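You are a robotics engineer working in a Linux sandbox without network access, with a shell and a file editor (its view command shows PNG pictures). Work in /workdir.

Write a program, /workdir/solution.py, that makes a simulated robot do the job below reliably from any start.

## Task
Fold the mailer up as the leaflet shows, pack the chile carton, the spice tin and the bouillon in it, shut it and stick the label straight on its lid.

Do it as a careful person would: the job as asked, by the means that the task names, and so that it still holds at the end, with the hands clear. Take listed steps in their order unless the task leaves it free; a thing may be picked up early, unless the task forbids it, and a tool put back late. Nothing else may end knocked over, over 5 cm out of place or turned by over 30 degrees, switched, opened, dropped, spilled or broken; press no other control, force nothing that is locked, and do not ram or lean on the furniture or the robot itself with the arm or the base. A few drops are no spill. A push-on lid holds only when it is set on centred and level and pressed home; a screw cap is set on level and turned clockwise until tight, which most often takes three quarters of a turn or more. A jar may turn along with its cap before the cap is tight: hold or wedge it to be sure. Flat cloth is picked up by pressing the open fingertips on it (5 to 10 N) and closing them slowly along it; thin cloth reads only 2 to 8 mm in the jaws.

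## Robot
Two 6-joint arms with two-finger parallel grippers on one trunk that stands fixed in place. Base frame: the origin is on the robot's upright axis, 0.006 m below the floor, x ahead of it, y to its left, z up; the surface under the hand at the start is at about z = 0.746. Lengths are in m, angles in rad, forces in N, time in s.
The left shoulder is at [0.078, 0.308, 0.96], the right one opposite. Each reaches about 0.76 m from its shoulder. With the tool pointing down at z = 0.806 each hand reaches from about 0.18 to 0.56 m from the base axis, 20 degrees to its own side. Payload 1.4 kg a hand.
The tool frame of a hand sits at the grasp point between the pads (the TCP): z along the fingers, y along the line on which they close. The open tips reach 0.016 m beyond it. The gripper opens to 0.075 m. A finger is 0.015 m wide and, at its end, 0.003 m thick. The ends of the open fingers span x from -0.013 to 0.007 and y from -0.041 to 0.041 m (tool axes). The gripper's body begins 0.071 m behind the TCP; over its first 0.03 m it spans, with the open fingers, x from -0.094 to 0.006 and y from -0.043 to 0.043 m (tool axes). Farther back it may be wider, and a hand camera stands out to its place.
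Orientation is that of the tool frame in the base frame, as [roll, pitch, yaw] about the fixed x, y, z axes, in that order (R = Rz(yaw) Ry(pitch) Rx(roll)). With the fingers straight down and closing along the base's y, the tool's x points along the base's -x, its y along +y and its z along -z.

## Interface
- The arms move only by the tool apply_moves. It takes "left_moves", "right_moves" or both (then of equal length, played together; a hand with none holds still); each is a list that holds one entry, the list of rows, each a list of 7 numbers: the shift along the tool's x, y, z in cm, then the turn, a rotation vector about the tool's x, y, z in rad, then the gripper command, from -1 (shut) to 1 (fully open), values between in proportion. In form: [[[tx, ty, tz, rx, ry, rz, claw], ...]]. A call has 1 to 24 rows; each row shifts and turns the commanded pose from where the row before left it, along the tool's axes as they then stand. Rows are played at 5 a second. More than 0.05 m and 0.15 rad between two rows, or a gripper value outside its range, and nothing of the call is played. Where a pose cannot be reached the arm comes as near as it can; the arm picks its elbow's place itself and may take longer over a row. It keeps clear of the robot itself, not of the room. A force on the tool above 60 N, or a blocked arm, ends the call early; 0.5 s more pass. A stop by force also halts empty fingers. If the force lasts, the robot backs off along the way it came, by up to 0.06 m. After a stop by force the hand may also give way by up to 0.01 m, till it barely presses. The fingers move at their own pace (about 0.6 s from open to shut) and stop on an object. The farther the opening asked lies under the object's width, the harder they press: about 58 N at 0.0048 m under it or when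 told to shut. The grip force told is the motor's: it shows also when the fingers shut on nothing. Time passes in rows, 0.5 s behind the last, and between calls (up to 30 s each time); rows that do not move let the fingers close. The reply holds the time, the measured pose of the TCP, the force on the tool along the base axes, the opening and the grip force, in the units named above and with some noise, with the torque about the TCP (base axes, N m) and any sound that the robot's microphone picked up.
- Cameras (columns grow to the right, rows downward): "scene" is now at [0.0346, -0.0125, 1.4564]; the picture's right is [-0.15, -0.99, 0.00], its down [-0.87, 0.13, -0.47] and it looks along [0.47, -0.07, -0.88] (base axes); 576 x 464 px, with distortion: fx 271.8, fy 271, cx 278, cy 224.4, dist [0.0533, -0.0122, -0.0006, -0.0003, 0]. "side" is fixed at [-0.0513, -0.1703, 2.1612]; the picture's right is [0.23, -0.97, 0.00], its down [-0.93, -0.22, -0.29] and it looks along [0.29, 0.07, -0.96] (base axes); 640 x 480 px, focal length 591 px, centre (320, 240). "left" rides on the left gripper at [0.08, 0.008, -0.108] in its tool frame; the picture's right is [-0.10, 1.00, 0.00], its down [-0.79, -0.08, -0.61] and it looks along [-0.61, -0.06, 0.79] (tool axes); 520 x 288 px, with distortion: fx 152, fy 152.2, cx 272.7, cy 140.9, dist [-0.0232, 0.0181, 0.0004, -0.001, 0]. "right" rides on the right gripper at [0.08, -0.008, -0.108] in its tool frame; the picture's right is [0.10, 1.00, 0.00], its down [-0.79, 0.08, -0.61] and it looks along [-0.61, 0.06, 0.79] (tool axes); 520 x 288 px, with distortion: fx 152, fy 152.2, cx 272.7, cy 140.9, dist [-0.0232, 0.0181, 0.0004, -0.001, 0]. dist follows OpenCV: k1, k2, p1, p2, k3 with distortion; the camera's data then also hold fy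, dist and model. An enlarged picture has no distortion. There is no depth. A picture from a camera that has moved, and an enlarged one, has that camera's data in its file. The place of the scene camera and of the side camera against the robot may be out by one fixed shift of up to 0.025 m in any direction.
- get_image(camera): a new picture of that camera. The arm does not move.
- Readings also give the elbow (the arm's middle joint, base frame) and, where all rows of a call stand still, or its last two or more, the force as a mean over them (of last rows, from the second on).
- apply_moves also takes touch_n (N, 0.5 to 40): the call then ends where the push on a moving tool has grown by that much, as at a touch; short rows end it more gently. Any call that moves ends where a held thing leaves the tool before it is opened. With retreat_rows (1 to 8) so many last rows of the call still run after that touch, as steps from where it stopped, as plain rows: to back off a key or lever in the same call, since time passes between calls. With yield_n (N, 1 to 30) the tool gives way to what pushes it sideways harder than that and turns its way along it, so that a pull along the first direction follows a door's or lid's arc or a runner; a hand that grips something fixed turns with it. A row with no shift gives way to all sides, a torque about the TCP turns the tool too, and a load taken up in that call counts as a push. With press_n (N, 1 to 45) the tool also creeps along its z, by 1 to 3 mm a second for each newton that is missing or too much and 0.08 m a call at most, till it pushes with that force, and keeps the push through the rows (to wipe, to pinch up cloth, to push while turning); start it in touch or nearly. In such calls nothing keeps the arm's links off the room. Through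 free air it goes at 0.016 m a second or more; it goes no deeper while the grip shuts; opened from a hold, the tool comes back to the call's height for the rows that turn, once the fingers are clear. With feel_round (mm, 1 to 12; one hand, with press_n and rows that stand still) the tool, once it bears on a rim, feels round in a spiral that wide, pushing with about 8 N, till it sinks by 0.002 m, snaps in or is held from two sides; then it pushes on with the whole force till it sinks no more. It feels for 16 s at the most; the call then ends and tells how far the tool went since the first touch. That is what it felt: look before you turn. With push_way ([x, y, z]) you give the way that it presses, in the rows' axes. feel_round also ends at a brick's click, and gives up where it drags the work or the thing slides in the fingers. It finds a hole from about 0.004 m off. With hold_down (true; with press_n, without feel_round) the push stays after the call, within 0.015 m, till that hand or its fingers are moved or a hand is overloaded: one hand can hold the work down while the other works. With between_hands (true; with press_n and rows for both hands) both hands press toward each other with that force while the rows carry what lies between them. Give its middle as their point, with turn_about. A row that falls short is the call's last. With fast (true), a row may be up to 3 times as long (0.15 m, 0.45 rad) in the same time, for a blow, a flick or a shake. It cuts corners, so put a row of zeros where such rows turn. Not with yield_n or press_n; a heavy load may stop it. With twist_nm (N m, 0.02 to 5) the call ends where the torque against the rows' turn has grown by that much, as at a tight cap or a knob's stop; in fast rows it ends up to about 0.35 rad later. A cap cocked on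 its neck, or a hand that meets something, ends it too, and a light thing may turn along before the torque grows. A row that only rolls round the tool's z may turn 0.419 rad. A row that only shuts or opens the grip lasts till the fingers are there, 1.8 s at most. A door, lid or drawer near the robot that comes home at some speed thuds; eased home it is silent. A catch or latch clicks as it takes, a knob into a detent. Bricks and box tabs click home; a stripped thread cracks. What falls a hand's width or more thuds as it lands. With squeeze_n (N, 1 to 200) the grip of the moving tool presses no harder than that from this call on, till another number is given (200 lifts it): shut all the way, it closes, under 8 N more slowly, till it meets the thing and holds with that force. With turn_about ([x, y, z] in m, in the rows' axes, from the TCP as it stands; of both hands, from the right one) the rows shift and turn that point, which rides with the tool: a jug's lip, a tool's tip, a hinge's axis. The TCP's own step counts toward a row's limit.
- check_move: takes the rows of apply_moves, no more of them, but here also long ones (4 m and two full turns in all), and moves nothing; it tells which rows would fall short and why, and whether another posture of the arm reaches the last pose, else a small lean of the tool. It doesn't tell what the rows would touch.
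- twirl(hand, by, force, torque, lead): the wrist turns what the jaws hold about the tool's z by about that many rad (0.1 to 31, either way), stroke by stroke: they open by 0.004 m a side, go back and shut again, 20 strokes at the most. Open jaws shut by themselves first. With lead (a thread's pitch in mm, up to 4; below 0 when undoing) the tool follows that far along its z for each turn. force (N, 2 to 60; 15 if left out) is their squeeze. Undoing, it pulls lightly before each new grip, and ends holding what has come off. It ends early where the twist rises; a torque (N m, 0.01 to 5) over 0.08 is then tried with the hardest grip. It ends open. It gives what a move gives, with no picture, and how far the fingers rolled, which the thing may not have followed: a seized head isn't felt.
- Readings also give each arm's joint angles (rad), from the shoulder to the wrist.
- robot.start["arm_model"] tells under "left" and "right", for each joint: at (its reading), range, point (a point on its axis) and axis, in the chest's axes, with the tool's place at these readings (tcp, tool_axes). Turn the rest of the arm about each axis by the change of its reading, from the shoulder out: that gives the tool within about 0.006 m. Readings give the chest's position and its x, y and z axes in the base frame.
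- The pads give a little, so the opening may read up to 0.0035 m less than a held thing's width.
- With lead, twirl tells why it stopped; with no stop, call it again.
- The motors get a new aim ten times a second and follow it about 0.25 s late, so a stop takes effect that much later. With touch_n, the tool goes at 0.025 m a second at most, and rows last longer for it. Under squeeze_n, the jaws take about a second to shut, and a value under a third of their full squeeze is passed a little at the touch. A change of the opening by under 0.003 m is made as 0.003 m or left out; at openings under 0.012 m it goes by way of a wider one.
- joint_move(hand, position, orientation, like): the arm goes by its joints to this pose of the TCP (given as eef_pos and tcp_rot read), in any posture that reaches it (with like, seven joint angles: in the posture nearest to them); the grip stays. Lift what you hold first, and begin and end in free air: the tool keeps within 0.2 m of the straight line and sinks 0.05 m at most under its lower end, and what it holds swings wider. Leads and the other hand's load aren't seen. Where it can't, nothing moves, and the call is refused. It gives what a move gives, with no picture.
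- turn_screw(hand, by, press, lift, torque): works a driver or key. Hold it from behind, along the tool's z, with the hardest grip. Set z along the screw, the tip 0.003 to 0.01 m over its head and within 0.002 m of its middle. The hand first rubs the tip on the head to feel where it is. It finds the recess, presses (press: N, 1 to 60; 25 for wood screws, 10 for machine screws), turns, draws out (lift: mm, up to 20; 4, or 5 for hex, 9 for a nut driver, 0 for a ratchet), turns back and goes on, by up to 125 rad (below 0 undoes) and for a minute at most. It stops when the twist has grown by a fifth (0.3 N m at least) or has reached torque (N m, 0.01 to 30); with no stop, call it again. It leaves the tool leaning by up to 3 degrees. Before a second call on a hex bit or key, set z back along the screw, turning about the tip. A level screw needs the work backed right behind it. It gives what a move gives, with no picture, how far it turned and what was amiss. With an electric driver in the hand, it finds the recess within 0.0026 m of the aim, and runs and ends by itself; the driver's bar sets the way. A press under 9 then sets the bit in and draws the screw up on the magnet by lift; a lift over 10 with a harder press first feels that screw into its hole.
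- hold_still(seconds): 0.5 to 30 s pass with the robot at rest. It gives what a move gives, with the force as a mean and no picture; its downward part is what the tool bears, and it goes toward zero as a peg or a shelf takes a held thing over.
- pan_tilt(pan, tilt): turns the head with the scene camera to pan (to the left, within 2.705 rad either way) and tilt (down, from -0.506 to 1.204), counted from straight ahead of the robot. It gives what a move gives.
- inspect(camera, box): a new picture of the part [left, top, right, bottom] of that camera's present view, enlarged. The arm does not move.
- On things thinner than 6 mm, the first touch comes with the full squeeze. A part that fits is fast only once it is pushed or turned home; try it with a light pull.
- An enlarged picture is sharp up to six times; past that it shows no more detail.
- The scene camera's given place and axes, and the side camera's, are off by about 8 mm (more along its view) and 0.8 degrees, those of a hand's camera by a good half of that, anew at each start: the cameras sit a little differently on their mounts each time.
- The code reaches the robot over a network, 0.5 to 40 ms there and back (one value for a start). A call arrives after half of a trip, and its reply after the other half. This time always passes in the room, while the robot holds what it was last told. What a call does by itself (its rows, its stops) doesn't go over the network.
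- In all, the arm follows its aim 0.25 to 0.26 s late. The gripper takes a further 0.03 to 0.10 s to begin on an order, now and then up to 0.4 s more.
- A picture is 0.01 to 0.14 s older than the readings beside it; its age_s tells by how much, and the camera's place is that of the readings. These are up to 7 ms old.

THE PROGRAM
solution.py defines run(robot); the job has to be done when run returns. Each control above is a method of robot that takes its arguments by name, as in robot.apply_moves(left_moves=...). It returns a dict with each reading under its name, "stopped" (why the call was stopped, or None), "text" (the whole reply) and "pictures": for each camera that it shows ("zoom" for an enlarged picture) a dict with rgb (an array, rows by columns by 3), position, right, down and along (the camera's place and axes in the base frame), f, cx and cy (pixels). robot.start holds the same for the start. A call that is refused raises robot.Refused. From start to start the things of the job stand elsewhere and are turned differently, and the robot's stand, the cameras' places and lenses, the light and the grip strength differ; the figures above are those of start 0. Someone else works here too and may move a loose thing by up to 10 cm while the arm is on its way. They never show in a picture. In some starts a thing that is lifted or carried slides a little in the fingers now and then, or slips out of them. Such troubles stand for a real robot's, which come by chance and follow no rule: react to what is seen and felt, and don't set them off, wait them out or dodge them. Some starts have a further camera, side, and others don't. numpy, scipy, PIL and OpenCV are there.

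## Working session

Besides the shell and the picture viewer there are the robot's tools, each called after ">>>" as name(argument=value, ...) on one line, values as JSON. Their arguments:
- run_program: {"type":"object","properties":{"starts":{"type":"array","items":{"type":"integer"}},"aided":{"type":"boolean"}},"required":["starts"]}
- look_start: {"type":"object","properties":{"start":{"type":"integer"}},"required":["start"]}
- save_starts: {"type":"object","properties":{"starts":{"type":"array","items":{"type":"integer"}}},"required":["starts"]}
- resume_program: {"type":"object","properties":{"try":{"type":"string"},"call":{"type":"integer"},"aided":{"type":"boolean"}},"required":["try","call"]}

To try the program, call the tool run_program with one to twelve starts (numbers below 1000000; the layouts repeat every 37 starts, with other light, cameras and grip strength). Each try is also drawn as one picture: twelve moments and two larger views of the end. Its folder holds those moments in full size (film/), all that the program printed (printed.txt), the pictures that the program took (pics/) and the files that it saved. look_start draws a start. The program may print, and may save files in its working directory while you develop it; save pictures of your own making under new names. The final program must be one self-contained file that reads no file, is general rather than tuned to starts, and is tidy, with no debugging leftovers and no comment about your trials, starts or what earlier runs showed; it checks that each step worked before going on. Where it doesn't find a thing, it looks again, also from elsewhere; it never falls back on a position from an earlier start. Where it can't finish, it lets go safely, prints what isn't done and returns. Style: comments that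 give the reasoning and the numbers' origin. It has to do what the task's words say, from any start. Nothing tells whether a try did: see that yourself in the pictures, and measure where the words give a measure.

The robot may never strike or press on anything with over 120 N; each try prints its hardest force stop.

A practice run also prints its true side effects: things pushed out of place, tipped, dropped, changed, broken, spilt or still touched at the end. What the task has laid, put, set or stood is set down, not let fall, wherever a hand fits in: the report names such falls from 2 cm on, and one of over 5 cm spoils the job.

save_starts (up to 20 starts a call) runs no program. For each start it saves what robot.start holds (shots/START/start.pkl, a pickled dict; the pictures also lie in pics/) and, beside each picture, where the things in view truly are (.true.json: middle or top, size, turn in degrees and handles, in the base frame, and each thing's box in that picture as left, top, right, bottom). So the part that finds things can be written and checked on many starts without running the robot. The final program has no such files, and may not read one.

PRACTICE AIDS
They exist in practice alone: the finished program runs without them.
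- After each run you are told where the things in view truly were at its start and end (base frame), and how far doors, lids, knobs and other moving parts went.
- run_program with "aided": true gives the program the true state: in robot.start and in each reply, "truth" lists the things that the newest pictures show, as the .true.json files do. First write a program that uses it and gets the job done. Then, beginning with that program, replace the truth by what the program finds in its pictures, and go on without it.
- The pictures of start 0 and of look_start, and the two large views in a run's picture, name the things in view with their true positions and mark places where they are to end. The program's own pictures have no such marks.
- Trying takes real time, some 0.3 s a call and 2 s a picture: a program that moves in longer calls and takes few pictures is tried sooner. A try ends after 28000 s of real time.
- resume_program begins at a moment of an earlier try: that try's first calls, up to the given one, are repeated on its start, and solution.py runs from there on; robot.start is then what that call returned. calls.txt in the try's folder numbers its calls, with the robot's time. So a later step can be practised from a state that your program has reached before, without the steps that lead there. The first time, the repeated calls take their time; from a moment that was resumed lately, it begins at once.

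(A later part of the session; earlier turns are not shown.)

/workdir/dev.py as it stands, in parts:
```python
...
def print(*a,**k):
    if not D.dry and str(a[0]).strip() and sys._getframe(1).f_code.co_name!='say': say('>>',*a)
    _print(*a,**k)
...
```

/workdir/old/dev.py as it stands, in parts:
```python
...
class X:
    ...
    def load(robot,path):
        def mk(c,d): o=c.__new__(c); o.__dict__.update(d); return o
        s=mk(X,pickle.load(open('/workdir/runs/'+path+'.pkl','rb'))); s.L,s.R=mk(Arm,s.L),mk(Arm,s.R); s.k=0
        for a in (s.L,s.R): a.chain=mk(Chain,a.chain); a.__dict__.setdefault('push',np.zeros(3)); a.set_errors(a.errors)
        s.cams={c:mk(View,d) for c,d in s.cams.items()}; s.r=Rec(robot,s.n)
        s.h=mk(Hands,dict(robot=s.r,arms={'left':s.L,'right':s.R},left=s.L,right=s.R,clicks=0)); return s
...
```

```bash
cd /workdir; W=110 N=1500 ./sm 085 2>&1 | grep -E "start(25|2|26|35|4):" 
```

```text
## runs/085_start2: [getting_ready 103];place 40,12,-88;>> fold the front wall: the finger has slipped off.;[front_wall 226];T attempt l 0,42,42 table:42;[back_wall 280];[ears 336];!! 371 squeeze heard: click, click;place 41,9,-88;!! 422 squeeze heard: click, click;[sides 429];!! 453 put_in stopped in row 1 (left hand): the held thing left the tool; ;>> pack the chile carton: stopped in row 1 (left hand): the held thing left the tool; .;easiest l pack_pick 36,6,0 Lfe:2 Lt:5 Li:6;T picked_up l 30,30,0;>> pack the spice tin: the spice tin has come down on something.;T picked_up l 33,33,0;>> pack the spice tin: the spice tin has come down on something.;easiest r pack_pick 26,6,0 plate:27;[packing 751];!! 805 play the left forearm leant on something, up to 7 N;!! 806 play the left forearm leant on something, up to 6 N;!! 814 play the left forearm leant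 on something, up to 5 N;place 41,6,-88;[lid_flaps 859];>> tuck in the flap: the mailer does not look as it should.;FAIL Trouble('the mailer does not look as it should') phases:2916 shutting:2551 insist:1411 look:1391;
## runs/085_start25: [getting_ready 101];place 41,16,-88;>> move the chile carton out of the way: the chile carton has moved.;>> fold the front wall: the finger has slipped off.;FAIL Trouble('could not fold the front wall') phases:2916 front_wall:2357 fold_in_turn:2021 insist:1413;
## runs/085_start26: [getting_ready 101];place 41,4,-88;[front_wall 188];T attempt l 0,47,47 table:43;[back_wall 237];place 41,1,-88;[ears 287];!! 322 squeeze heard: click, click;place 41,0,-88;!! 357 squeeze heard: click, click;[sides 364];easiest r pack_pick 26,1,0 plate:3 label feeder:13;!! 451 set_aside heard: thud stopped in row 8 (right hand): the held thing left the tool; ;>> pack the bouillon: stopped in row 8 (right hand): the held thing left the tool; .;easiest l pack_pick 26,-1,0 Ro:5 Rt:5;T put_in l 0,39,39 lid:20 tuck:19;T picked_up l 44,44,0;>> pack the bouillon: the bouillon has come down on something.;easiest l pack_pick 26,-1,0 F:3 Rfe:2 Ro:6 Rt:6;[packing 542];[lid_flaps 609];[shutting 681];easiest r shove_feeder 0,-15,0 label feeder:6;>> push the feeder back: the finger has slipped off.;>> lay the label on the lid: the feeder has moved.;FAIL Trouble('could not lay the label on the lid') phases:2916 labelling:2741 insist:1413;
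## runs/085_start35: [getting_ready 105];place 41,-6,-88;[front_wall 175];T attempt l 0,55,55 table:52;[back_wall 226];place 40,-3,-88;[ears 279];!! 313 squeeze heard: click, click;!! 347 squeeze heard: click, click;[sides 354];place 41,0,-88;T put_in l 0,51,51 lid:24 tuck:23;T put_in l 0,37,37 lid:19 tuck:17;easiest r pack_pick 26,3,0 label feeder:19;!! 441 picked_up heard: crack;[packing 462];[lid_flaps 574];[shutting 645];[labelling 697];
## runs/085_start4: [getting_ready 109];place 41,-3,-88;[front_wall 201];T attempt l 0,57,57 table:48 chile carton:9;[back_wall 254];[ears 306];!! 342 squeeze heard: click, click;place 41,0,-88;!! 409 squeeze left hand out of reach, approached as far as the arm can: row 6 (row 6: the arm would meet the ;!! 416 squeeze heard: click, click;[sides 423];easiest r pack_pick 26,-3,0 plate:26;!! 509 picked_up heard: crack;>> pack the bouillon: the fingers have missed the bouillon.;FAIL Trouble('could not pack the bouillon') phases:2916 packing:1807 insist:1413;
```

```bash
cd /workdir && cat src/49_packs.py
```

```text
# -------------------------------------------------------- handling the packs

def pack_grip(pack, back, skew=0):
    """The hand's pose in a pack's frame: it leans back along the pack, with the fingertips 6 mm over the table."""
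    return frame(turn(EZ, skew * DEG) @ turn(EY, back * DEG) @ pointing(-EZ, EX), (0, 0, 6 * MM - pack.half[2]))


def is_on_edge(pack):
    return bool(pack.half[2] > pack.half[1])


def pack_pick(job, name, back, skew):
    """The easiest way to pick up a pack, with the fingers up to `skew` degrees askew: its strain and the manoeuvre."""
    pack = job.room.things[name]

    def pick(arm, end):
        def make(back, skew, opening):
            at = pack.pose @ pack_grip(pack, back, end + skew)
            return [Step(shifted(at, 0.045 * EZ), opening=opening), Step(at, rows=4), Step(shifted(at, 0.025 * EZ), rows=3)]

        return Manoeuvre(arm, make, {name: 40}, back=back, skew=(0, -skew, skew), opening=(0.075, 2 * pack.half[1] + 0.016, 0.075))

    return (np.inf, None) if is_on_edge(pack) else job.easiest(pick(arm, end) for arm in (job.left, job.right) for end in (0, 180))


@contextmanager
def picked_up(job, name, pick):
    """Take a pack, and give the hand's pose against it. After trouble on the way it is put back, if it is still held."""
    arm, pack = pick.arm, job.room.things[name]
    above, at, lifted = pick.steps()
    job.travel(arm, above.pose, above.opening, rest=2)
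    if job.has_moved(name, arm):
        raise Trouble(f"the {name} has moved")
    # Going down reverses some joints, which shifts the hand: so it settles only just over the pack.
    job.move(arm, [Step(shifted(at.pose, 0.02 * EZ), rows=2)])
    job.hands.settle(arm, within=2 * MM)
    job.move(arm, [at])
    job.grip(arm, 12 if name == "spice tin" else 6.5)       # a carton may give from 9 N on
    if abs(arm.width - 2 * pack.half[1]) > 0.008:
        raise Trouble(f"the fingers have missed the {name}")
    del job.room.things[name]
    try:
        job.move(arm, [lifted])
        arm.load = carry(inverse(at.pose) @ pack.pose, np.sign(BALL) * (pack.half + 6 * MM))
        yield pack_grip(pack, pick.settings["back"], pick.settings["skew"])
    except Trouble:
        job.hands.move({arm: Step(arm.goal, rows=5)})
        if arm.claw == -1 and arm.width > 0.035 and arm.pose[2, 3] > at.pose[2, 3] + 0.01:
            job.travel(arm, above.pose)
            job.move(arm, [at])
        raise
    finally:
        arm.load = NO_LOAD


def bare_table(job, arm):
    """A test for points: do all lie on bare table? That is as pale as it is round the mailer; the floor is darker."""
    def test(points):
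        return np.any([view.sample(view.project(points)[None], light) > 0.8 for view, light in seen], axis=0).all()

    seen = []
    for view in (job.eyes.view(), job.eyes.view(arm)):
        light = soft(view.rgb.min(-1)) * view.open
        around = view.sample(view.project(carry(job.mailer.pose, EDGE_POINTS + 0.03 * EDGE_NORMALS))[None], light)
        seen.append((view, light / max(np.percentile(around, 80), 0.75)))
    return test


def is_handy(job, arm, name, pose):
    return sum(job.strains(arm, [Step(shifted(pose, 0.045 * EZ), opening=0.075), Step(pose)], {name: 200}).values()) < 4


def free_spots(job, name, arm, keep_out):
    """Poses on the table for a pack, the nearest first; those from which an arm could not pack it come last."""
    pack, is_bare = job.room.things[name], bare_table(job, arm)
    others = np.vstack([keep_out, *(carry(thing.pose, np.sign(BALL) * (thing.half + 0.02))
                                    for other, thing in job.room.things.items() if other != name)]) * (1, 1, 0)
    places = [(*(arm.chain.points[0, :2] + polar(reach, heading)), yaw) for heading in range(-60, 61, 5) for reach in np.arange(0.26, 0.57, 0.02)
              for yaw in (*np.radians(heading + np.array([180, 150, 210])), place_of(pack.pose)[2])]
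    for handy, place in product((True, False), sorted(places, key=lambda place: np.linalg.norm(place[:2] - pack.pose[:2, 3]))):
        spot = Block(on_table(*place, job.room.table + pack.half[2]), 2 * pack.half)
        if (spot.distance(others + spot.pose[2, 3] * EZ).min() > 0.022 and is_bare(carry(spot.pose, CUBE[::2] * pack.half))
                and is_handy(job, arm, name, spot.pose @ pack_grip(pack, 29)) == handy):
            yield spot.pose


def shove(job, name):
    """Push a pack that no hand can take toward the middle of a hand's reach, with the shut fingers. One that is on edge topples."""
    pack = job.room.things[name]

    def push(arm):
        radial = (pack.pose[:3, 3] - arm.chain.points[0]) * (1, 1, 0)
        wanted = 0.38 * unit(unit(radial) + 0.5 * EX) - radial
        # Pushed square on the middle of a side, it goes straight.
        way, half = max(((sign * pack.pose[:3, i], pack.half[i]) for i in range(is_on_edge(pack), 2) for sign in (1, -1)), key=lambda side: side[0] @ wanted)

        def make(gap, out, back, spin):
            rot, behind = turn(EZ, -np.pi / 2) @ leaning(arm, out, back, spin), pack.pose[:3, 3] - half * way + (pack.half[2] - 0.008) * EZ
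            return [Step(frame(rot, behind + along * way + up * EZ), None, 0, rows) for along, up, rows in (
                (-gap, 0.04, 1), (-gap, 0, 4), (0.06, 0, 12), (0.04, 0.04, 3))]

        return Manoeuvre(arm, make, {name: 200}, gap=(0.03, 0.01, 0.03), out=(0, -60, 60), back=(0, -50, 62), spin=(0, -120, 120))

    job.perform(job.easiest(push(arm) for arm in (job.left, job.right))[1])


def draw_along(job, name, shift):
    """Draw a pack along with the shut fingers pressed on its top."""
    def drawing(arm):
        def make(out, back, spin):
            def at(share, up, force=0):
                rot = job.mailer.pose[:3, :3] @ leaning(arm, out, back, spin)
                return Step(frame(rot, pack.pose[:3, 3] + share * shift + (pack.half[2] + up) * EZ), -force * EZ, 0, 4)

            return [at(0.5, 0.075), at(0, 0.01), at(0, 0, 3), at(1, 0, 3), at(1, 0.01), at(1, 0.075)]

        return Manoeuvre(arm, make, dict.fromkeys(PACKS, 30), out=(0, -20, 20), back=(25, 0, 46), spin=(0, -40, 100))

    pack = job.room.things[name]
    manoeuvre = job.easiest(drawing(arm) for arm in (job.left, job.right))[1]
    arm, steps = manoeuvre.arm, manoeuvre.steps()
    job.reach(arm, steps[0])
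    job.move(arm, steps[1:3])
    job.bear_on({arm: steps[3]}, {arm: np.eye(3)[:2]}, {})
    pack.pose = shifted(pack.pose, shift)
    job.move(arm, steps[4:], rest=0)


def set_aside(job, name, keep_out):
    """Move a pack to where it is clear of some points and handy for packing; or at least toward that."""
    pack = job.room.things[name]
    strain, pick = pack_pick(job, name, (15, -30, 45), 10)
    if strain > 12:
        return shove(job, name)
    arm, grip = pick.arm, pack_grip(pack, pick.settings["back"], pick.settings["skew"])
    blank = carry(job.mailer.pose, footprint(job.mailer))       # with an awkward grip, only a halfway place may be in reach
    ways = (spot @ frame(turn(EZ, end)) @ grip for points in (keep_out, blank) for spot in free_spots(job, name, arm, points) for end in (0, np.pi))
    down = next((pose for pose in ways if is_handy(job, arm, name, pose)), None)
    if down is None:
        return shove(job, name)
    with picked_up(job, name, pick):
        job.travel(arm, shifted(down, 0.025 * EZ))
        job.move(arm, [Step(shifted(down, -MM * EZ), rows=5)])
    job.room.things[name] = Block(down @ inverse(grip), 2 * pack.half)
    job.withdraw(arm)


# Where each pack is to lie (mm along the mailer's x): side by side, a fingertip apart, and 10 mm clear of where
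# the lid's wings come down.
PACK_PLACES = {"chile carton": -53, "spice tin": -1, "bouillon": 55}


def pack_lowering(job, arm, name, size, grip):
    def make(lean):
        def at(x, z):
            """The fingers are thick at the height of the rim: beside a wall they lean away from it."""
            tilt = -np.sign(x) * lean * DEG
            middle = (x * MM, 3 * MM, z * MM + (CARD + size[2] + size[1] * abs(tilt)) / 2)
            return job.mailer.pose @ frame(turn(EY, tilt) @ turn(EZ, -np.pi / 2), middle) @ grip

        x = PACK_PLACES[name]
        aside = 9 * (abs(x) < 20)
        return [Step(at(0.5 * x + aside, 80)), Step(at(x + aside, 32)), Step(at(x + aside, 4), rows=3), Step(at(x, 3), rows=2),
                Step(at(x, -1), rows=2), Step(at(x, -1), opening=size[1] + 0.005, rows=3),
                Step(at(0.9 * x, 24), rows=3), Step(at(0.5 * x, 90))]

    return Manoeuvre(arm, make, dict.fromkeys(PACKS, 60), lean=(0, 0, 16))


def put_in(job, name):
    # The hand leans back, or the fingers' slanting edge would meet the open lid.
    strain, pick = pack_pick(job, name, (29, 26, 46), 6)
    if strain > 12:
        middle = job.room.things[name].pose[:3, 3]
        if np.all(np.abs(carry(inverse(job.mailer.pose), middle)[:2]) < (0.1, 0.066)):      # it is in, but too near a wall
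            return draw_along(job, name, (carry(job.mailer.pose, PACK_PLACES[name] * MM * EX) - middle) * (1, 1, 0))
        return set_aside(job, name, around(job.mailer.corners(), 0.04))
    arm, size = pick.arm, 2 * job.room.things[name].half
    with picked_up(job, name, pick) as grip:
        job.travel(arm, job.steps_for(pack_lowering(job, arm, name, size, grip))[0].pose, rest=2)
        job.look()
        # It may have slid between the fingers on the way.
        match, held = fit_pack(job.eyes.view(arm), name, Block(arm.pose @ inverse(grip), size), free=(0, 4))
        if match > 0.7:
            grip = shifted(grip, -(grip @ inverse(arm.pose) @ held)[0, 3] * EX)
        steps = job.steps_for(pack_lowering(job, arm, name, size, grip))
        job.move(arm, steps[:2])
        job.hands.settle(arm, within=1.5 * MM)
        job.move(arm, steps[2:3], rest=0)
        job.bear_on({arm: steps[3]}, {arm: job.mailer.pose[:3, :1].T}, leads := {})
        down, opened = moved(steps[4:6], leads[arm])
        job.move(arm, [down])
        if arm.pose[2, 3] > arm.goal[2, 3] + 0.013:
            raise Trouble(f"the {name} has come down on something")
    job.move(arm, [opened])
    arm.holding, job.room.things[name] = False, Block(steps[4].pose @ inverse(grip), size)
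    job.room.things[name].pose[:3, :3] = turn(EZ, place_of(job.mailer.pose)[2] - np.pi / 2)
    job.move(arm, steps[6:], rest=0)


def is_packed(job, name):
    """Whether a pack lies on the floor, clear of the lid's wings and of its tuck flap."""
    job.find(name)
    x, y, _ = carry(inverse(job.mailer.pose), job.room.things[name].corners()).T / MM
    return np.abs(x).max() < 89 and -62 < y.min() and y.max() < 68 and abs(x.mean() - PACK_PLACES[name]) < 15


def packing(job):
    making_room(job)
    for name in PACKS:
        insist(job, f"pack the {name}", lambda: is_packed(job, name), lambda: put_in(job, name), tries=7)
    job.hiding = [carry(inverse(job.mailer.pose), job.room.things.pop(name).corners(3 * MM)) for name in PACKS]
```

```bash
cd /workdir && cat lg lq tk; W=200 ./lg 35 432 446; echo; W=200 ./lg 4 500 520; grep -n "def grip" -A14 src/45_move.py
```

```text
#!/bin/bash
# ./lg start from to : log lines of the newest run of that start between two call numbers
d=$(ls -d runs/*start$1 | tail -1); awk -v a=$2 -v b=${3:-9999} '{for(i=1;i<=2;i++) if($i ~ /^[0-9]+$/){n=$i;break}} n>=a && n<=b' $d/log.txt | cut -c1-${W:-150}
#!/bin/bash
# as lg, without empty travels and the packs
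W=400 ./lg "$@" | sed 's/ \(CAR\|TIN\|BOU\)[-0-9,\/]*//g' | grep -v "travel |\s*$" | cut -c1-${W:-150}
#!/bin/bash
# ./tk start from to: compact tuck log
W=300 ./lq "$@" | grep -v recheck | sed 's/ tuck_in//;s/ f[-0-9,]*//g;s/\([lr]\)-\?[0-9]*,71,48 e\([-0-9]*,[-0-9]*\),[-0-9]*/b\2/;s/MAI\([-0-9]*,[-0-9]*\),[0-9]*/M\1/;s/ |//' | cut -c1-${W:-100}
435 recheck bouillon None True 0.98 err 1,-1,0/-1
437 recheck bouillon right True 0.99 err 1,-1,0/-0
438 picked_up r300,117,25 e1,-1,-1 f0,0,1 |
440 picked_up r300,117,5 e-1,1,1 f1,0,1 |
!! 441 picked_up heard: crack
441 picked_up r300,117,5 e-1,1,0 f0,0,2 w40.9/7 | BOU535,-338,739/-6/0
442 picked_up r300,117,30 e-1,-5,-7 f0,0,-2 w40.9/6 | BOU529,-337,757/-6/2
plan r pack_lowering lean=16 | lid:12 tuck:11 Rw:2 (1s)
444 put_in travel | BOU403,-76,822/3/16
plan r pack_lowering lean=16 | lid:14 tuck:13 Rw:3 (1s)

501 recheck spice tin None True 0.97 err -1,0,-1/-0
502 recheck bouillon None True 0.99 err -1,-1,1/0
easiest r pack_pick 26,-3,0 plate:26
506 recheck bouillon right True 0.97 err -2,-3,1/0
507 picked_up r462,-103,25 e-1,-1,1 f0,0,1 |
508 picked_up r462,-103,5 e-1,-1,1 f-1,0,1 |
!! 509 picked_up heard: crack
509 picked_up r462,-103,5 e-1,-1,-1 f-1,0,1 w43.0/7 | BOU311,-466,743/-3/0
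510 picked_up r462,-103,30 e-1,-2,1 f0,0,-2 w43.0/8 | BOU310,-466,770/-3/0
511 set_aside travel | BOU303,-374,769/-47/0
512 set_aside r364,-110,4 e1,-2,0 f0,-1,5 w43.0/7 | BOU302,-373,743/-48/0
513 set_aside r364,-110,89 e10,5,3 f0,-1,-1 | BOU303,-373,743/-48/0
517 look 0.99 0.2,1.5/-0.4
518 recheck bouillon None True 0.92 err 0,-1,1/-1
520 recheck bouillon right True 0.93 err 0,-4,1/-0
191:    def grip(self, arm, force):
192-        arm.claw, arm.holding = -1.0, True
193-        self.move(arm, [Step(arm.goal, rows=5)], squeeze_n=force)
194-
195-    def wait(self, seconds):
196-        self.hands.robot.hold_still(seconds=seconds)
197-
198-
```

```bash
cd /workdir && for d in runs/084_start* runs/085_start*; do echo -n "$d: "; grep -E "picked_up .* w[0-9]" $d/log.txt | grep -v stopped | awk '{for(i=1;i<=NF;i++) if($i ~ /^w[0-9]/) w=$i; n=substr($NF,1,3); if($1!=p+1) printf "%s:%s%s ", $1, substr($3,1,1), w; p=$1}'; grep -c crack $d/log.txt; done; sed -n 1,60p runs/085_start35/calls.txt | head -3; grep -n "^44[0-2]" runs/085_start35/calls.txt | cut -c1-400
```

```text
runs/084_start12: 116:lw51.2/11 135:lw47.7/14 192:lw47.7/12 556:lw51.2/12 588:lw47.6/14 618:lw45.4/13 0
runs/084_start19: 117:lw47.5/15 422:lw50.8/10 453:lw47.9/14 483:rw44.6/11 499:rw44.6/10 0
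runs/084_start2: 115:lw51.1/11 0
runs/084_start20: 344:rw44.9/12 521:lw50.5/9 550:lw47.6/10 578:rw44.9/11 0
runs/084_start24: 129:lw47.9/9 415:lw46.6/11 446:lw47.8/12 461:lw47.8/12 489:rw44.5/9 1
runs/084_start25: 116:lw51.0/12 0
runs/084_start26: 129:lw51.0/14 145:lw47.7/15 388:lw51.0/14 415:lw47.7/14 444:lw46.2/14 0
runs/084_start27: 117:lw50.7/10 387:lw50.7/10 416:lw49.5/10 446:rw45.6/12 0
runs/084_start28: 116:lw51.0/12 132:lw47.7/12 353:lw47.5/14 0
runs/084_start33: 116:lw47.9/17 650:lw51.0/13 681:lw47.9/10 711:rw45.1/14 726:rw45.4/11 0
runs/084_start35: 120:lw47.7/13 369:lw44.9/9 399:lw47.7/13 431:rw44.7/10 447:rw44.9/10 1
runs/084_start9: 120:lw51.4/14 360:lw51.4/13 390:lw47.8/15 420:rw45.4/14 0
runs/085_start2: 118:lw50.7/10 446:lw51.1/7 483:lw47.7/14 500:lw47.7/15 503:lw47.7/14 517:lw47.7/16 532:lw47.7/10 535:lw47.7/10 550:lw47.7/15 566:lw47.7/14 569:lw47.7/15 582:lw47.7/16 597:lw47.7/10 600:lw47.7/10 615:lw47.7/15 630:lw47.7/15 633:lw47.7/15 646:lw47.7/11 661:lw47.7/11 664:lw47.7/12 679:lw47.7/15 712:rw47.0/7 730:lw45.5/7 0
runs/085_start24: 130:lw50.8/5 460:lw50.8/5 491:lw47.8/16 507:lw47.9/15 537:rw44.9/6 0
runs/085_start25: 129:lw51.2/6 0
runs/085_start26: 115:lw51.4/6 133:lw47.7/13 389:lw51.4/9 419:lw47.9/8 449:rw45.8/5 470:lw45.8/5 487:lw45.8/6 490:lw45.8/6 507:rw45.6/10 522:rw45.6/8 0
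runs/085_start28: 115:lw51.4/8 132:lw47.7/13 408:lw51.4/8 438:lw47.7/11 466:rw46.6/6 0
runs/085_start29: 445:lw51.0/6 521:lw47.8/15 554:rw45.2/7 571:rw45.0/10 0
runs/085_start30: 145:lw50.9/6 421:lw50.0/9 449:lw47.5/14 478:rw47.7/4 493:rw44.8/11 0
runs/085_start32: 141:lw51.7/7 158:lw47.5/16 426:lw51.7/4 454:lw47.9/9 496:rw46.7/7 0
runs/085_start33: 116:lw47.9/17 517:lw51.4/8 560:lw47.9/12 592:rw45.4/11 609:rw45.4/10 0
runs/085_start35: 120:lw47.5/15 368:lw47.7/7 397:lw48.0/10 426:rw45.1/6 441:rw40.9/7 1
runs/085_start36: 121:lw47.6/16 408:lw52.0/7 437:lw47.8/10 465:rw45.8/9 0
runs/085_start4: 125:lw50.7/6 143:lw47.7/16 451:lw50.7/6 480:lw47.7/12 509:rw43.0/7 525:rw65.7/5 539:rw37.0/6 552:rw36.4/4 566:rw36.2/10 580:rw35.2/6 592:rw34.9/10 1
1 3.0 s apply_moves
2 4.3 s pan_tilt
3 5.8 s hold_still
440:440 836.9 s apply_moves
441:441 841.4 s apply_moves
442:442 842.9 s apply_moves
```

```bash
cd /workdir && cat src/15_arm.py
```

```text
# Every hand pose below is that of the middle of the fingers' end, in the tool's axes.
TIP = frame(pos=(1 * MM, 0, 16 * MM))

# A moving joint trails its command by about this much (rad), which is its friction over its stiffness.
FRICTION_LAG = np.array([4, 21, 12, 11, 13, 11]) * MM
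STIFFNESS = np.array([80, 80, 80, 10, 10, 10])       # N m a rad, from the force readings when pressing on the table

# Expected size of each error of an arm: a shift and a turn of each of its six links (a joint's zero is the
# turn about its axis), joint zeros, play, sag per N m of gravity, and the shift and turn of the camera's mount.
ERROR_SIZES = np.concatenate([np.tile([0.0015] * 3 + [0.008] * 3, 6), [0.015, 0.015, 0.02, 0.04, 0.04, 0.04],
                              [0.003] * 6, [1e-6, 0.0015, 0.0015, 0.008, 0.008, 1e-6], [0.004] * 3 + [0.008] * 3])
MOUNT_ERROR = slice(54, 60)
NO_LOAD = np.zeros((0, 3))


class Arm:
    """What is known of one arm: its errors, its last reading and the command it holds."""

    def __init__(self, side, start):
        self.side = side
        self.sign = 1 if side == "right" else -1        # its side along the mailer's x
        self.chain = Chain(start["arm_model"][side], np.array(start["chest position"]))
        self.set_errors(np.zeros(len(ERROR_SIZES)))
        self.lag = FRICTION_LAG.copy()
        self.way = np.zeros(6)      # which way each joint was last driven, -1 to 1
        self.trim = np.zeros(6)     # what the readings asked to be added to the command in this posture
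        self.push = np.zeros(3)     # the force (N) that the fingertips are to exert
        self.claw = 1.0
        self.holding = False
        self.load = NO_LOAD         # points on what it carries, in the hand's frame
        self.mount = None           # its camera's told pose in the hand's frame
        self.read(start)
        self.adopt()

    def read(self, reply):
        rot = Rotation.from_euler("xyz", reply[self.side + "_tcp_rot"]).as_matrix()
        self.told = frame(rot, reply[self.side + "_eef_pos"])
        self.q = self.chain.solve(self.told)[0]
        self.width = reply[self.side + "_grip_width"]
        self.force = np.array(reply.get(self.side + "_mean force", reply[self.side + "_force"]))

    def adopt(self):
        """Take the measured pose as the commanded one, as the robot does after a stop."""
        self.command, self.aim, self.goal = self.told, self.q, self.pose
        self.way, self.trim, self.push = np.zeros(6), np.zeros(6), np.zeros(3)

    def set_errors(self, errors):
        self.errors = errors
        self.offsets = errors[36:42] + np.sum(errors[:36].reshape(6, 6)[:, 3:] * self.chain.axes, axis=1)
        self.bends = [frame(pos=point) @ small_pose(v) @ frame(pos=-point)
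                      for point, v in zip(self.chain.points, errors[:36].reshape(6, 6))]

    def weight_torques(self, q):
        """Gravity's torque at each joint, from rough link masses (kg); the calibration scales it."""
        tool, points, axes = self.chain.links(q)
        places = np.array([points[0], (points[1] + points[2]) / 2, (points[2] + points[3]) / 2, points[4],
                           carry(tool, self.chain.wrist), carry(tool, [-0.04, 0, -0.08])])
        masses = np.triu(np.tile([0, 1.4, 1.0, 0.45, 0.35, 0.7], (6, 1)))
        levers = masses @ places - masses.sum(1)[:, None] * points
        return 9.81 * (axes[:, 1] * levers[:, 0] - axes[:, 0] * levers[:, 1])

    def true_pose(self, q, way=0, torques=None):
        """Where the fingertips truly are at these joint readings."""
        zeros, play, sag = self.errors[36:54].reshape(3, 6)
        angles = q + zeros + play * way + sag * (self.weight_torques(q) if torques is None else torques)
        pose = np.eye(4)
        for bend, point, axis, angle in zip(self.bends, self.chain.points, self.chain.axes, angles - self.chain.zero):
            rot = turn(axis, angle)
            pose = pose @ bend @ frame(rot, point - rot @ point)
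        return pose @ self.chain.tool @ TIP

    @property
    def pose(self):
        return self.true_pose(self.q, self.way)

    def angles_for(self, pose, way=0):
        """The joint readings at which the fingertips are truly at this pose, and their margin to the limits."""
        nominal = pose @ inverse(TIP)
        for _ in range(3):
            q = self.chain.solve(nominal)[0]
            nominal = pose @ inverse(self.true_pose(q, way)) @ self.chain.pose(q)
        return self.chain.solve(nominal)

    def roughly(self, pose):
        """As angles_for, but quicker and to a degree or so: for planning."""
        q, margin = self.chain.solve(pose @ inverse(TIP))
        return q - self.offsets, margin

    def lead_for(self, q, push):
        """How far each joint's command has to lead for the fingertips to exert a force."""
        tool, points, axes = self.chain.links(q)
        return np.cross(axes, (tool @ TIP)[:3, 3] - points) @ push / STIFFNESS

    def row_to(self, q):
        """The row that brings the joints to q: each is led by its friction lag the way it is going."""
        self.way = np.clip(self.way + (q - self.aim) / 0.002, -1, 1)
        self.aim = q
        lead = self.lag * self.way + self.trim + self.lead_for(q, self.push)
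        pose = self.chain.pose(np.clip(q + lead, *(self.chain.limits + (0.02, -0.02)).T))
        step, self.command = inverse(self.command) @ pose, pose
        spin = Rotation.from_matrix(step[:3, :3]).as_rotvec()
        return [*map(float, 100 * step[:3, 3]), *map(float, spin), float(self.claw)]


def halves(row):
    """Two rows that together make this one."""
    shift, spin = np.array(row[:3]) / 2, np.array(row[3:6]) / 2
    later = Rotation.from_rotvec(-spin).apply(shift)
    return [[*map(float, part), *map(float, spin), row[6]] for part in (shift, later)]


def pointing(along, edge):
    """Tool axes with the fingers pointing along one direction and their straight edge (camera side) toward another."""
    z = unit(along)
    x = unit(edge - z * (z @ edge))
    return np.column_stack([x, np.cross(z, x), z])


def leaning(arm, out, back=0, spin=0):
    """Tool axes (in the mailer's) of a hand that leans to its own side and back toward the robot, in degrees.
    Its camera is on the robot's side; a spin of 90 brings that to the hand's own side."""
    return (turn(EY, arm.sign * out * DEG) @ turn(EX, back * DEG) @ turn(EZ, arm.sign * spin * DEG)
            @ pointing(-EZ, -EY))


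def claw_for(opening):
    return float(np.clip(opening / 0.0375 - 1, -1, 1))


class Step:
    """A pose for the fingertips, the force (N) and the opening (m) they are to have there, and the fewest rows to it."""

    def __init__(self, pose, push=None, opening=None, rows=1, folds=None):
        self.pose, self.push, self.opening, self.rows, self.folds = pose, push, opening, rows, folds

    def held(self, seconds):
        return [self, Step(self.pose, self.push, rows=round(5 * seconds), folds=self.folds)]


class Hands:
    """Moves both arms along paths of true fingertip poses."""

    def __init__(self, robot):
        self.robot = robot
        self.arms = {side: Arm(side, robot.start) for side in SIDES}
        self.left, self.right = self.arms["left"], self.arms["right"]
        self.clicks = 0

    def read(self, reply):
        self.clicks += reply["text"].count("click")
        for arm in self.arms.values():
            arm.read(reply)

    def play(self, rows, **options):
        try:
            reply = self.robot.apply_moves(**{arm.side + "_moves": [r] for arm, r in rows.items()}, **options)
        except self.robot.Refused as refusal:
            reply = self.robot.hold_still(seconds=0.5) | {"stopped": str(refusal)}
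        self.read(reply)
        short = [arm for arm in rows if arm.side + " hand out of reach" in reply["text"]]
        for arm in self.arms.values() if reply["stopped"] else short:
            self.restate(arm)
        return reply["stopped"] or ("out of reach" if short else None)

    def restate(self, arm):
        """After a stop or a row that fell short the robot's commanded pose is unknown: give it outright."""
        angles = Rotation.from_matrix(arm.told[:3, :3]).as_euler("xyz")
        arm.adopt()
        try:
            self.read(self.robot.joint_move(hand=arm.side, position=arm.told[:3, 3].tolist(), orientation=angles.tolist()))
        except self.robot.Refused:
            pass

    def move(self, paths, pace=0.025, by_joints=False, rest=2, **options):
        """Take each arm through its steps (equally many for each), at up to `pace` m a row; tell why it stopped."""
        paths = {arm: [s if isinstance(s, Step) else Step(s) for s in (path if isinstance(path, list) else [path])]
                 for arm, path in paths.items()}
        rows = {arm: [] for arm in paths}
        for steps in zip(*paths.values()):
            legs = [(arm, step, arm.angles_for(step.pose, arm.way)[0]) for arm, step in zip(paths, steps)]
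            count = 1
            for arm, step, angles in legs:
                # A row may turn 0.15 rad; 0.1 leaves room for the friction leads changing sides.
                gap = inverse(arm.goal) @ step.pose
                spin = max(np.linalg.norm(rotvec(gap[:3, :3])), *np.abs(angles - arm.aim))
                count = max(count, step.rows, np.linalg.norm(gap[:3, 3]) / pace, spin / 0.1)
            count = int(np.ceil(count))
            for arm, step, angles in legs:
                aim, push, claw = arm.aim, arm.push, arm.claw
                if np.allclose(step.pose, arm.goal):
                    angles = aim
                for t in np.arange(1, count + 1) / count:
                    if step.push is not None:
                        arm.push = push + t * (step.push - push)
                    if step.opening is not None:
                        arm.claw = claw + t * (claw_for(step.opening) - claw)
                    if by_joints or angles is aim:
                        rows[arm].append(arm.row_to(aim + t * (angles - aim)))
                    else:
                        rows[arm].append(arm.row_to(arm.angles_for(blend(arm.goal, step.pose, t), arm.way)[0]))
                arm.goal = step.pose
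        for arm in rows:
            rows[arm] += [[0.0] * 6 + [float(arm.claw)]] * rest
        holds = {arm: Step(arm.goal, arm.push, rows=3) for arm in self.arms.values() if arm not in rows and arm.push.any()}
        stopped = self.play_all(rows, **options)
        if stopped and holds:       # a stop also lets off the hand that stood still
            self.move(holds)
        return stopped

    def play_all(self, rows, **options):
        """Play any number of rows, halving those that are too long for one."""
        steps, todo = [], list(zip(*rows.values()))
        while todo:
            step = todo.pop(0)
            if all(np.linalg.norm(row[:3]) < 4.9 and np.linalg.norm(row[3:6]) < 0.148 for row in step):
                steps.append(step)
            else:
                todo[:0] = zip(*map(halves, step))
        for first in range(0, len(steps), 24):
            stopped = self.play(dict(zip(rows, map(list, zip(*steps[first:first + 24])))), **options)
            if stopped:
                return stopped
        return None

    def settle(self, *arms, within=0.8 * MM, tries=3):
        """In free air: correct the command by the readings until the fingertips are where they should be."""
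        for _ in range(tries):
            off = [arm for arm in arms if np.linalg.norm(arm.pose[:3, 3] - arm.goal[:3, 3]) > within]
            if not off:
                return
            for arm in off:
                error = arm.aim - arm.q
                moves = np.abs(error) > 0.0012
                onward = moves & (error * arm.way > 0)
                arm.trim = np.clip(np.where(onward, arm.trim + error, np.where(moves, 0, arm.trim)), -0.03, 0.03)
                arm.way = np.where(moves & ~onward, np.sign(error), arm.way)
            self.play_all({arm: [arm.row_to(arm.aim), arm.row_to(arm.aim)] for arm in off})
```

```bash
cd /workdir && W=130 ./lg 2 440 520 | grep -v "^plan"; python3 - <<'E'
import json,glob
for s in (35,4,24,2):
    for f in glob.glob(f'shots/{s}/pics/*scene*.true.json')+glob.glob(f'shots/{s}/*scene*.true.json'):
        t=json.load(open(f)); t=t if isinstance(t,list) else t.get('things',t)
        print(s,[(x['name'],x.get('size')) for x in t if x['name'] in('chile carton','spice tin','bouillon')]); break
E
```

```text
440 recheck chile carton left True 0.98 err 0,1,1/0
441 picked_up l-459,18,25 e2,-4,-3 f0,0,1 |
445 picked_up l-459,18,5 e1,-3,-2 f0,0,1 |
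446 picked_up l-459,18,5 e1,-1,-1 f0,0,2 w51.1/7 | CAR430,526,743/3/0
447 picked_up l-459,18,30 e1,-1,-2 f0,0,-2 w51.1/7 | CAR429,525,767/3/1
449 put_in travel | CAR404,106,745/-1/0
!! 453 put_in stopped in row 1 (left hand): the held thing left the tool; the commanded pose is now the measured one
455 put_in l-27,0,91 e0,0,-1 f0,0,0 |
456 picked_up l-27,0,91 e0,0,-1 f0,0,0 |
>> While trying to pack the chile carton: stopped in row 1 (left hand): the held thing left the tool; the commanded pose is now th
457 insist l-27,0,176 e2,3,-1 f-1,0,-1 |
461 look 0.91
463 recheck chile carton None True 0.96 err 2,1,-2/-0
easiest l pack_pick 36,6,0 Lfe:2 Lt:5 Li:6
465 draw_along l-38,0,17 e0,2,5 f-1,-1,9 | MAI416,65,735/-90/0 CAR416,101,745/-1/0
466 draw_along l-53,0,17 e8,5,6 f2,1,4 | MAI418,70,735/-91/0 CAR418,106,745/-1/0
467 draw_along l-59,-4,17 e7,5,6 f2,2,3 | MAI416,75,735/-91/0 CAR416,112,745/-1/0
468 draw_along l-53,0,92 e2,5,3 f1,-1,-1 | MAI414,77,735/-91/0 CAR414,114,745/-1/0
469 insist l-53,0,122 e2,6,4 f0,0,-2 |
474 recheck chile carton None True 0.96 err 2,1,-2/0
475 recheck spice tin None True 0.90 err 0,1,0/-1
477 recheck spice tin left True 0.92 err 1,2,0/1
478 picked_up l-359,-34,25 e3,-3,-3 f0,0,1 |
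482 picked_up l-359,-34,5 e1,-2,0 f0,0,2 |
483 picked_up l-359,-34,5 e1,-3,-1 f0,0,1 w47.7/14 | TIN384,433,742/-30/0
484 picked_up l-359,-34,30 e-1,1,0 f0,0,-2 w47.7/14 | TIN387,435,767/-30/0
486 put_in travel | TIN411,71,821/-1/2
490 put_in l8,3,40 e-4,-8,-7 f1,0,0 w47.7/14 | TIN410,73,771/-1/2
494 put_in l8,3,12 e-1,5,11 f-1,-3,7 w47.7/16 | MAI422,74,735/-90/0 CAR422,112,745/-1/0 TIN423,69,762/0/1
495 put_in l-1,3,11 e7,9,13 f2,0,3 w47.7/14 | MAI426,75,735/-91/0 CAR426,112,745/-1/0 TIN428,70,763/-1/0
496 put_in l-6,3,11 e10,11,13 f2,1,3 w47.7/14 | MAI428,77,735/-91/0 CAR428,115,745/-1/0 TIN429,72,763/-1/1
497 put_in l-9,3,11 e12,11,14 f3,1,3 w47.7/14 | MAI429,78,735/-91/0 CAR429,115,745/-1/0 TIN429,73,764/-1/1
498 put_in l-12,3,11 e11,12,13 f2,1,2 w47.7/14 | MAI429,81,735/-91/0 CAR429,118,745/-1/0 TIN430,76,764/-1/1
499 put_in l-12,3,7 e11,11,16 f1,-1,10 w47.7/14 | CAR430,119,745/-1/0 TIN430,77,763/-1/1
500 picked_up l-12,3,7 e11,11,16 f0,-2,9 w47.7/15 | MAI430,81,735/-91/0
travel strain picked_up l 30,30,0
502 picked_up travel | MAI427,85,735/-91/0 CAR427,123,745/-1/0 TIN375,433,783/-31/4
503 picked_up l-359,-34,5 e0,-4,0 f0,0,3 w47.7/14 | TIN382,436,743/-30/2
>> While trying to pack the spice tin: the spice tin has come down on something.
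504 insist l-359,-34,90 e-5,5,1 f0,0,-1 | TIN382,436,742/-30/0
510 recheck spice tin None True 0.91 err 1,1,0/-0
512 recheck spice tin left True 0.92 err 2,1,0/0
513 picked_up l-350,-50,25 e3,-3,-3 f1,0,1 |
516 picked_up l-350,-50,5 e-2,0,0 f1,1,2 |
517 picked_up l-350,-50,5 e-1,-2,-1 f0,0,1 w47.7/16 | TIN383,436,742/-30/0
518 picked_up l-350,-50,30 e-2,0,0 f0,0,-2 w47.7/16 | TIN384,437,767/-30/0
520 put_in travel | TIN424,77,818/-1/2
35 [('chile carton', [0.095, 0.052, 0.018]), ('spice tin', [0.075, 0.048, 0.017]), ('bouillon', [0.07, 0.046, 0.016])]
4 [('chile carton', [0.095, 0.052, 0.018]), ('spice tin', [0.075, 0.048, 0.017]), ('bouillon', [0.07, 0.046, 0.016])]
24 [('chile carton', [0.095, 0.052, 0.018]), ('spice tin', [0.075, 0.048, 0.017]), ('bouillon', [0.07, 0.046, 0.016])]
2 [('chile carton', [0.095, 0.052, 0.018]), ('spice tin', [0.075, 0.048, 0.017]), ('bouillon', [0.07, 0.046, 0.016])]
```

```bash
cd /workdir && W=130 ./lg 26 440 542 | grep -v "^plan"; sed -n '446,454p' runs/085_start2/calls.txt | cut -c1-200
```

```text
440 recheck spice tin None True 0.94 err 3,-1,-1/-1
441 recheck bouillon None True 0.99 err 0,1,0/-0
easiest r pack_pick 26,1,0 plate:3 label feeder:13
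445 recheck bouillon right True 0.97 err 0,1,0/0
446 picked_up r206,-148,25 e2,-4,-3 f1,0,1 |
448 picked_up r206,-148,5 e0,-3,-1 f0,0,2 |
449 picked_up r206,-148,5 e1,-3,-2 f0,0,1 w45.8/5 | BOU264,-205,747/60/0
450 picked_up r206,-148,30 e1,-1,2 f0,0,-3 w45.8/4 | BOU266,-204,776/60/1
!! 451 set_aside heard: thud stopped in row 8 (right hand): the held thing left the tool; the commanded pose is now the measured o
453 set_aside r227,-150,120 e0,0,0 f0,1,0 | BOU264,-219,747/59/0
454 picked_up r227,-150,120 e0,0,0 f0,0,0 |
>> While trying to pack the bouillon: stopped in row 8 (right hand): the held thing left the tool; the commanded pose is now the m
455 insist r227,-150,205 e0,6,2 f1,0,-1 |
461 recheck bouillon None True 0.99 err 0,1,0/0
easiest l pack_pick 26,-1,0 Ro:5 Rt:5
464 recheck bouillon left True 0.98 err 0,1,0/0
465 picked_up l219,-150,25 e-1,2,1 f0,0,1 |
469 picked_up l219,-150,5 e-3,-1,-4 f-5,-2,1 |
470 picked_up l219,-150,5 e-2,0,-3 f-3,-2,1 w45.8/5 | BOU262,-218,747/59/0
471 picked_up l219,-150,30 e-6,-2,-13 f0,0,-2 w45.8/6 | BOU260,-213,761/59/2
travel strain put_in l 0,39,39 lid:20 tuck:19
473 put_in travel | BOU399,-14,828/-177/14
477 put_in l56,-1,46 e-6,-5,-7 f-2,-2,0 w45.8/6 | BOU399,-40,784/-177/15
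481 put_in l56,-1,18 e3,5,10 f-1,-1,4 w45.8/6 | TIN412,-4,750/-177/0 BOU410,-49,773/-177/17
482 put_in l56,-1,17 e4,6,11 f-1,-1,5 w45.8/6 | TIN413,-5,750/-177/0 BOU411,-50,774/-177/17
483 put_in l53,-1,17 e7,6,11 f2,1,3 w45.8/6 | TIN414,-5,750/-177/0
484 put_in l50,-1,17 e10,6,12 f2,1,2 w45.8/6 | BOU411,-50,774/-177/18
485 put_in l47,-1,17 e12,6,12 f3,1,2 w45.8/6 | BOU411,-50,774/-177/19
486 put_in l45,-1,13 e15,7,15 f1,-1,7 w45.8/5 | TIN415,-6,750/-177/0 BOU412,-50,774/-178/19
487 picked_up l45,-1,13 e15,7,15 f1,-1,6 w45.8/6 |
travel strain picked_up l 44,44,0
489 picked_up travel | MAI398,9,740/-87/0 CAR400,64,751/-178/0 TIN397,13,750/-179/0 BOU262,-216,793/59/1
490 picked_up l219,-150,5 e-3,-1,-2 f0,1,0 w45.8/6 | BOU262,-217,748/59/0
>> While trying to pack the bouillon: the bouillon has come down on something.
491 insist l219,-150,90 e2,0,3 f-3,0,0 | BOU262,-217,747/59/0
498 recheck bouillon None True 0.99 err 0,0,0/0
easiest l pack_pick 26,-1,0 F:3 Rfe:2 Ro:6 Rt:6
502 recheck bouillon right True 0.97 err 0,0,0/1
503 picked_up r219,-147,25 e1,-4,-2 f1,1,1 |
506 picked_up r219,-147,5 e1,-4,-2 f0,0,1 |
507 picked_up r219,-147,5 e1,-3,-3 f0,0,1 w45.6/10 | BOU260,-216,747/60/0
508 picked_up r219,-147,30 e-1,1,-1 f0,0,-3 w45.6/10 | BOU264,-214,775/60/1
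509 set_aside travel | BOU342,-191,774/23/1
510 set_aside r199,-66,4 e3,-4,-2 f0,0,1 w45.6/10 | BOU340,-194,747/21/1
511 set_aside r199,-66,89 e-2,8,0 f0,1,-1 | BOU340,-194,747/21/0
516 recheck bouillon None True 0.99 err -1,0,0/-0
518 recheck bouillon right True 0.98 err 0,0,0/0
519 picked_up r200,-68,25 e0,-5,-4 f0,0,1 |
521 picked_up r200,-68,5 e3,-5,-3 f0,-2,7 |
522 picked_up r200,-68,5 e1,-5,-3 f0,-2,6 w45.6/8 | BOU339,-194,747/21/0
523 picked_up r200,-68,30 e1,-2,0 f0,0,-2 w45.6/7 | BOU342,-193,775/21/1
524 put_in travel | BOU403,-17,830/4/16
528 put_in r56,-5,46 e2,-5,-4 f0,0,0 w45.6/8 | BOU396,-47,786/3/16
532 put_in r56,-5,18 e3,-3,0 f-1,-1,0 w45.6/7 | BOU398,-49,762/3/16
533 put_in r56,-5,17 e2,-2,0 f0,-1,1 w45.6/7 | BOU399,-48,761/3/16
534 put_in r56,-5,13 e2,-2,1 f0,0,1 w45.6/8 | BOU399,-48,758/3/16
535 put_in r56,-5,13 e2,0,2 f0,0,1 | BOU399,-50,750/2/0
536 put_in r28,-5,104 e-5,7,6 f0,0,-1 |
537 insist r28,-5,134 e-3,4,4 f1,0,0 |
542 recheck bouillon None True 0.94 err -4,1,5/0
== packing call 542 t1024 cpu143
446 848.6 s apply_moves
447 850.1 s apply_moves
448 857.2 s apply_moves
449 858.5 s apply_moves
450 858.6 s inspect
451 858.6 s inspect
452 858.9 s get_image
453 860.8 s apply_moves
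454 861.6 s joint_move
```

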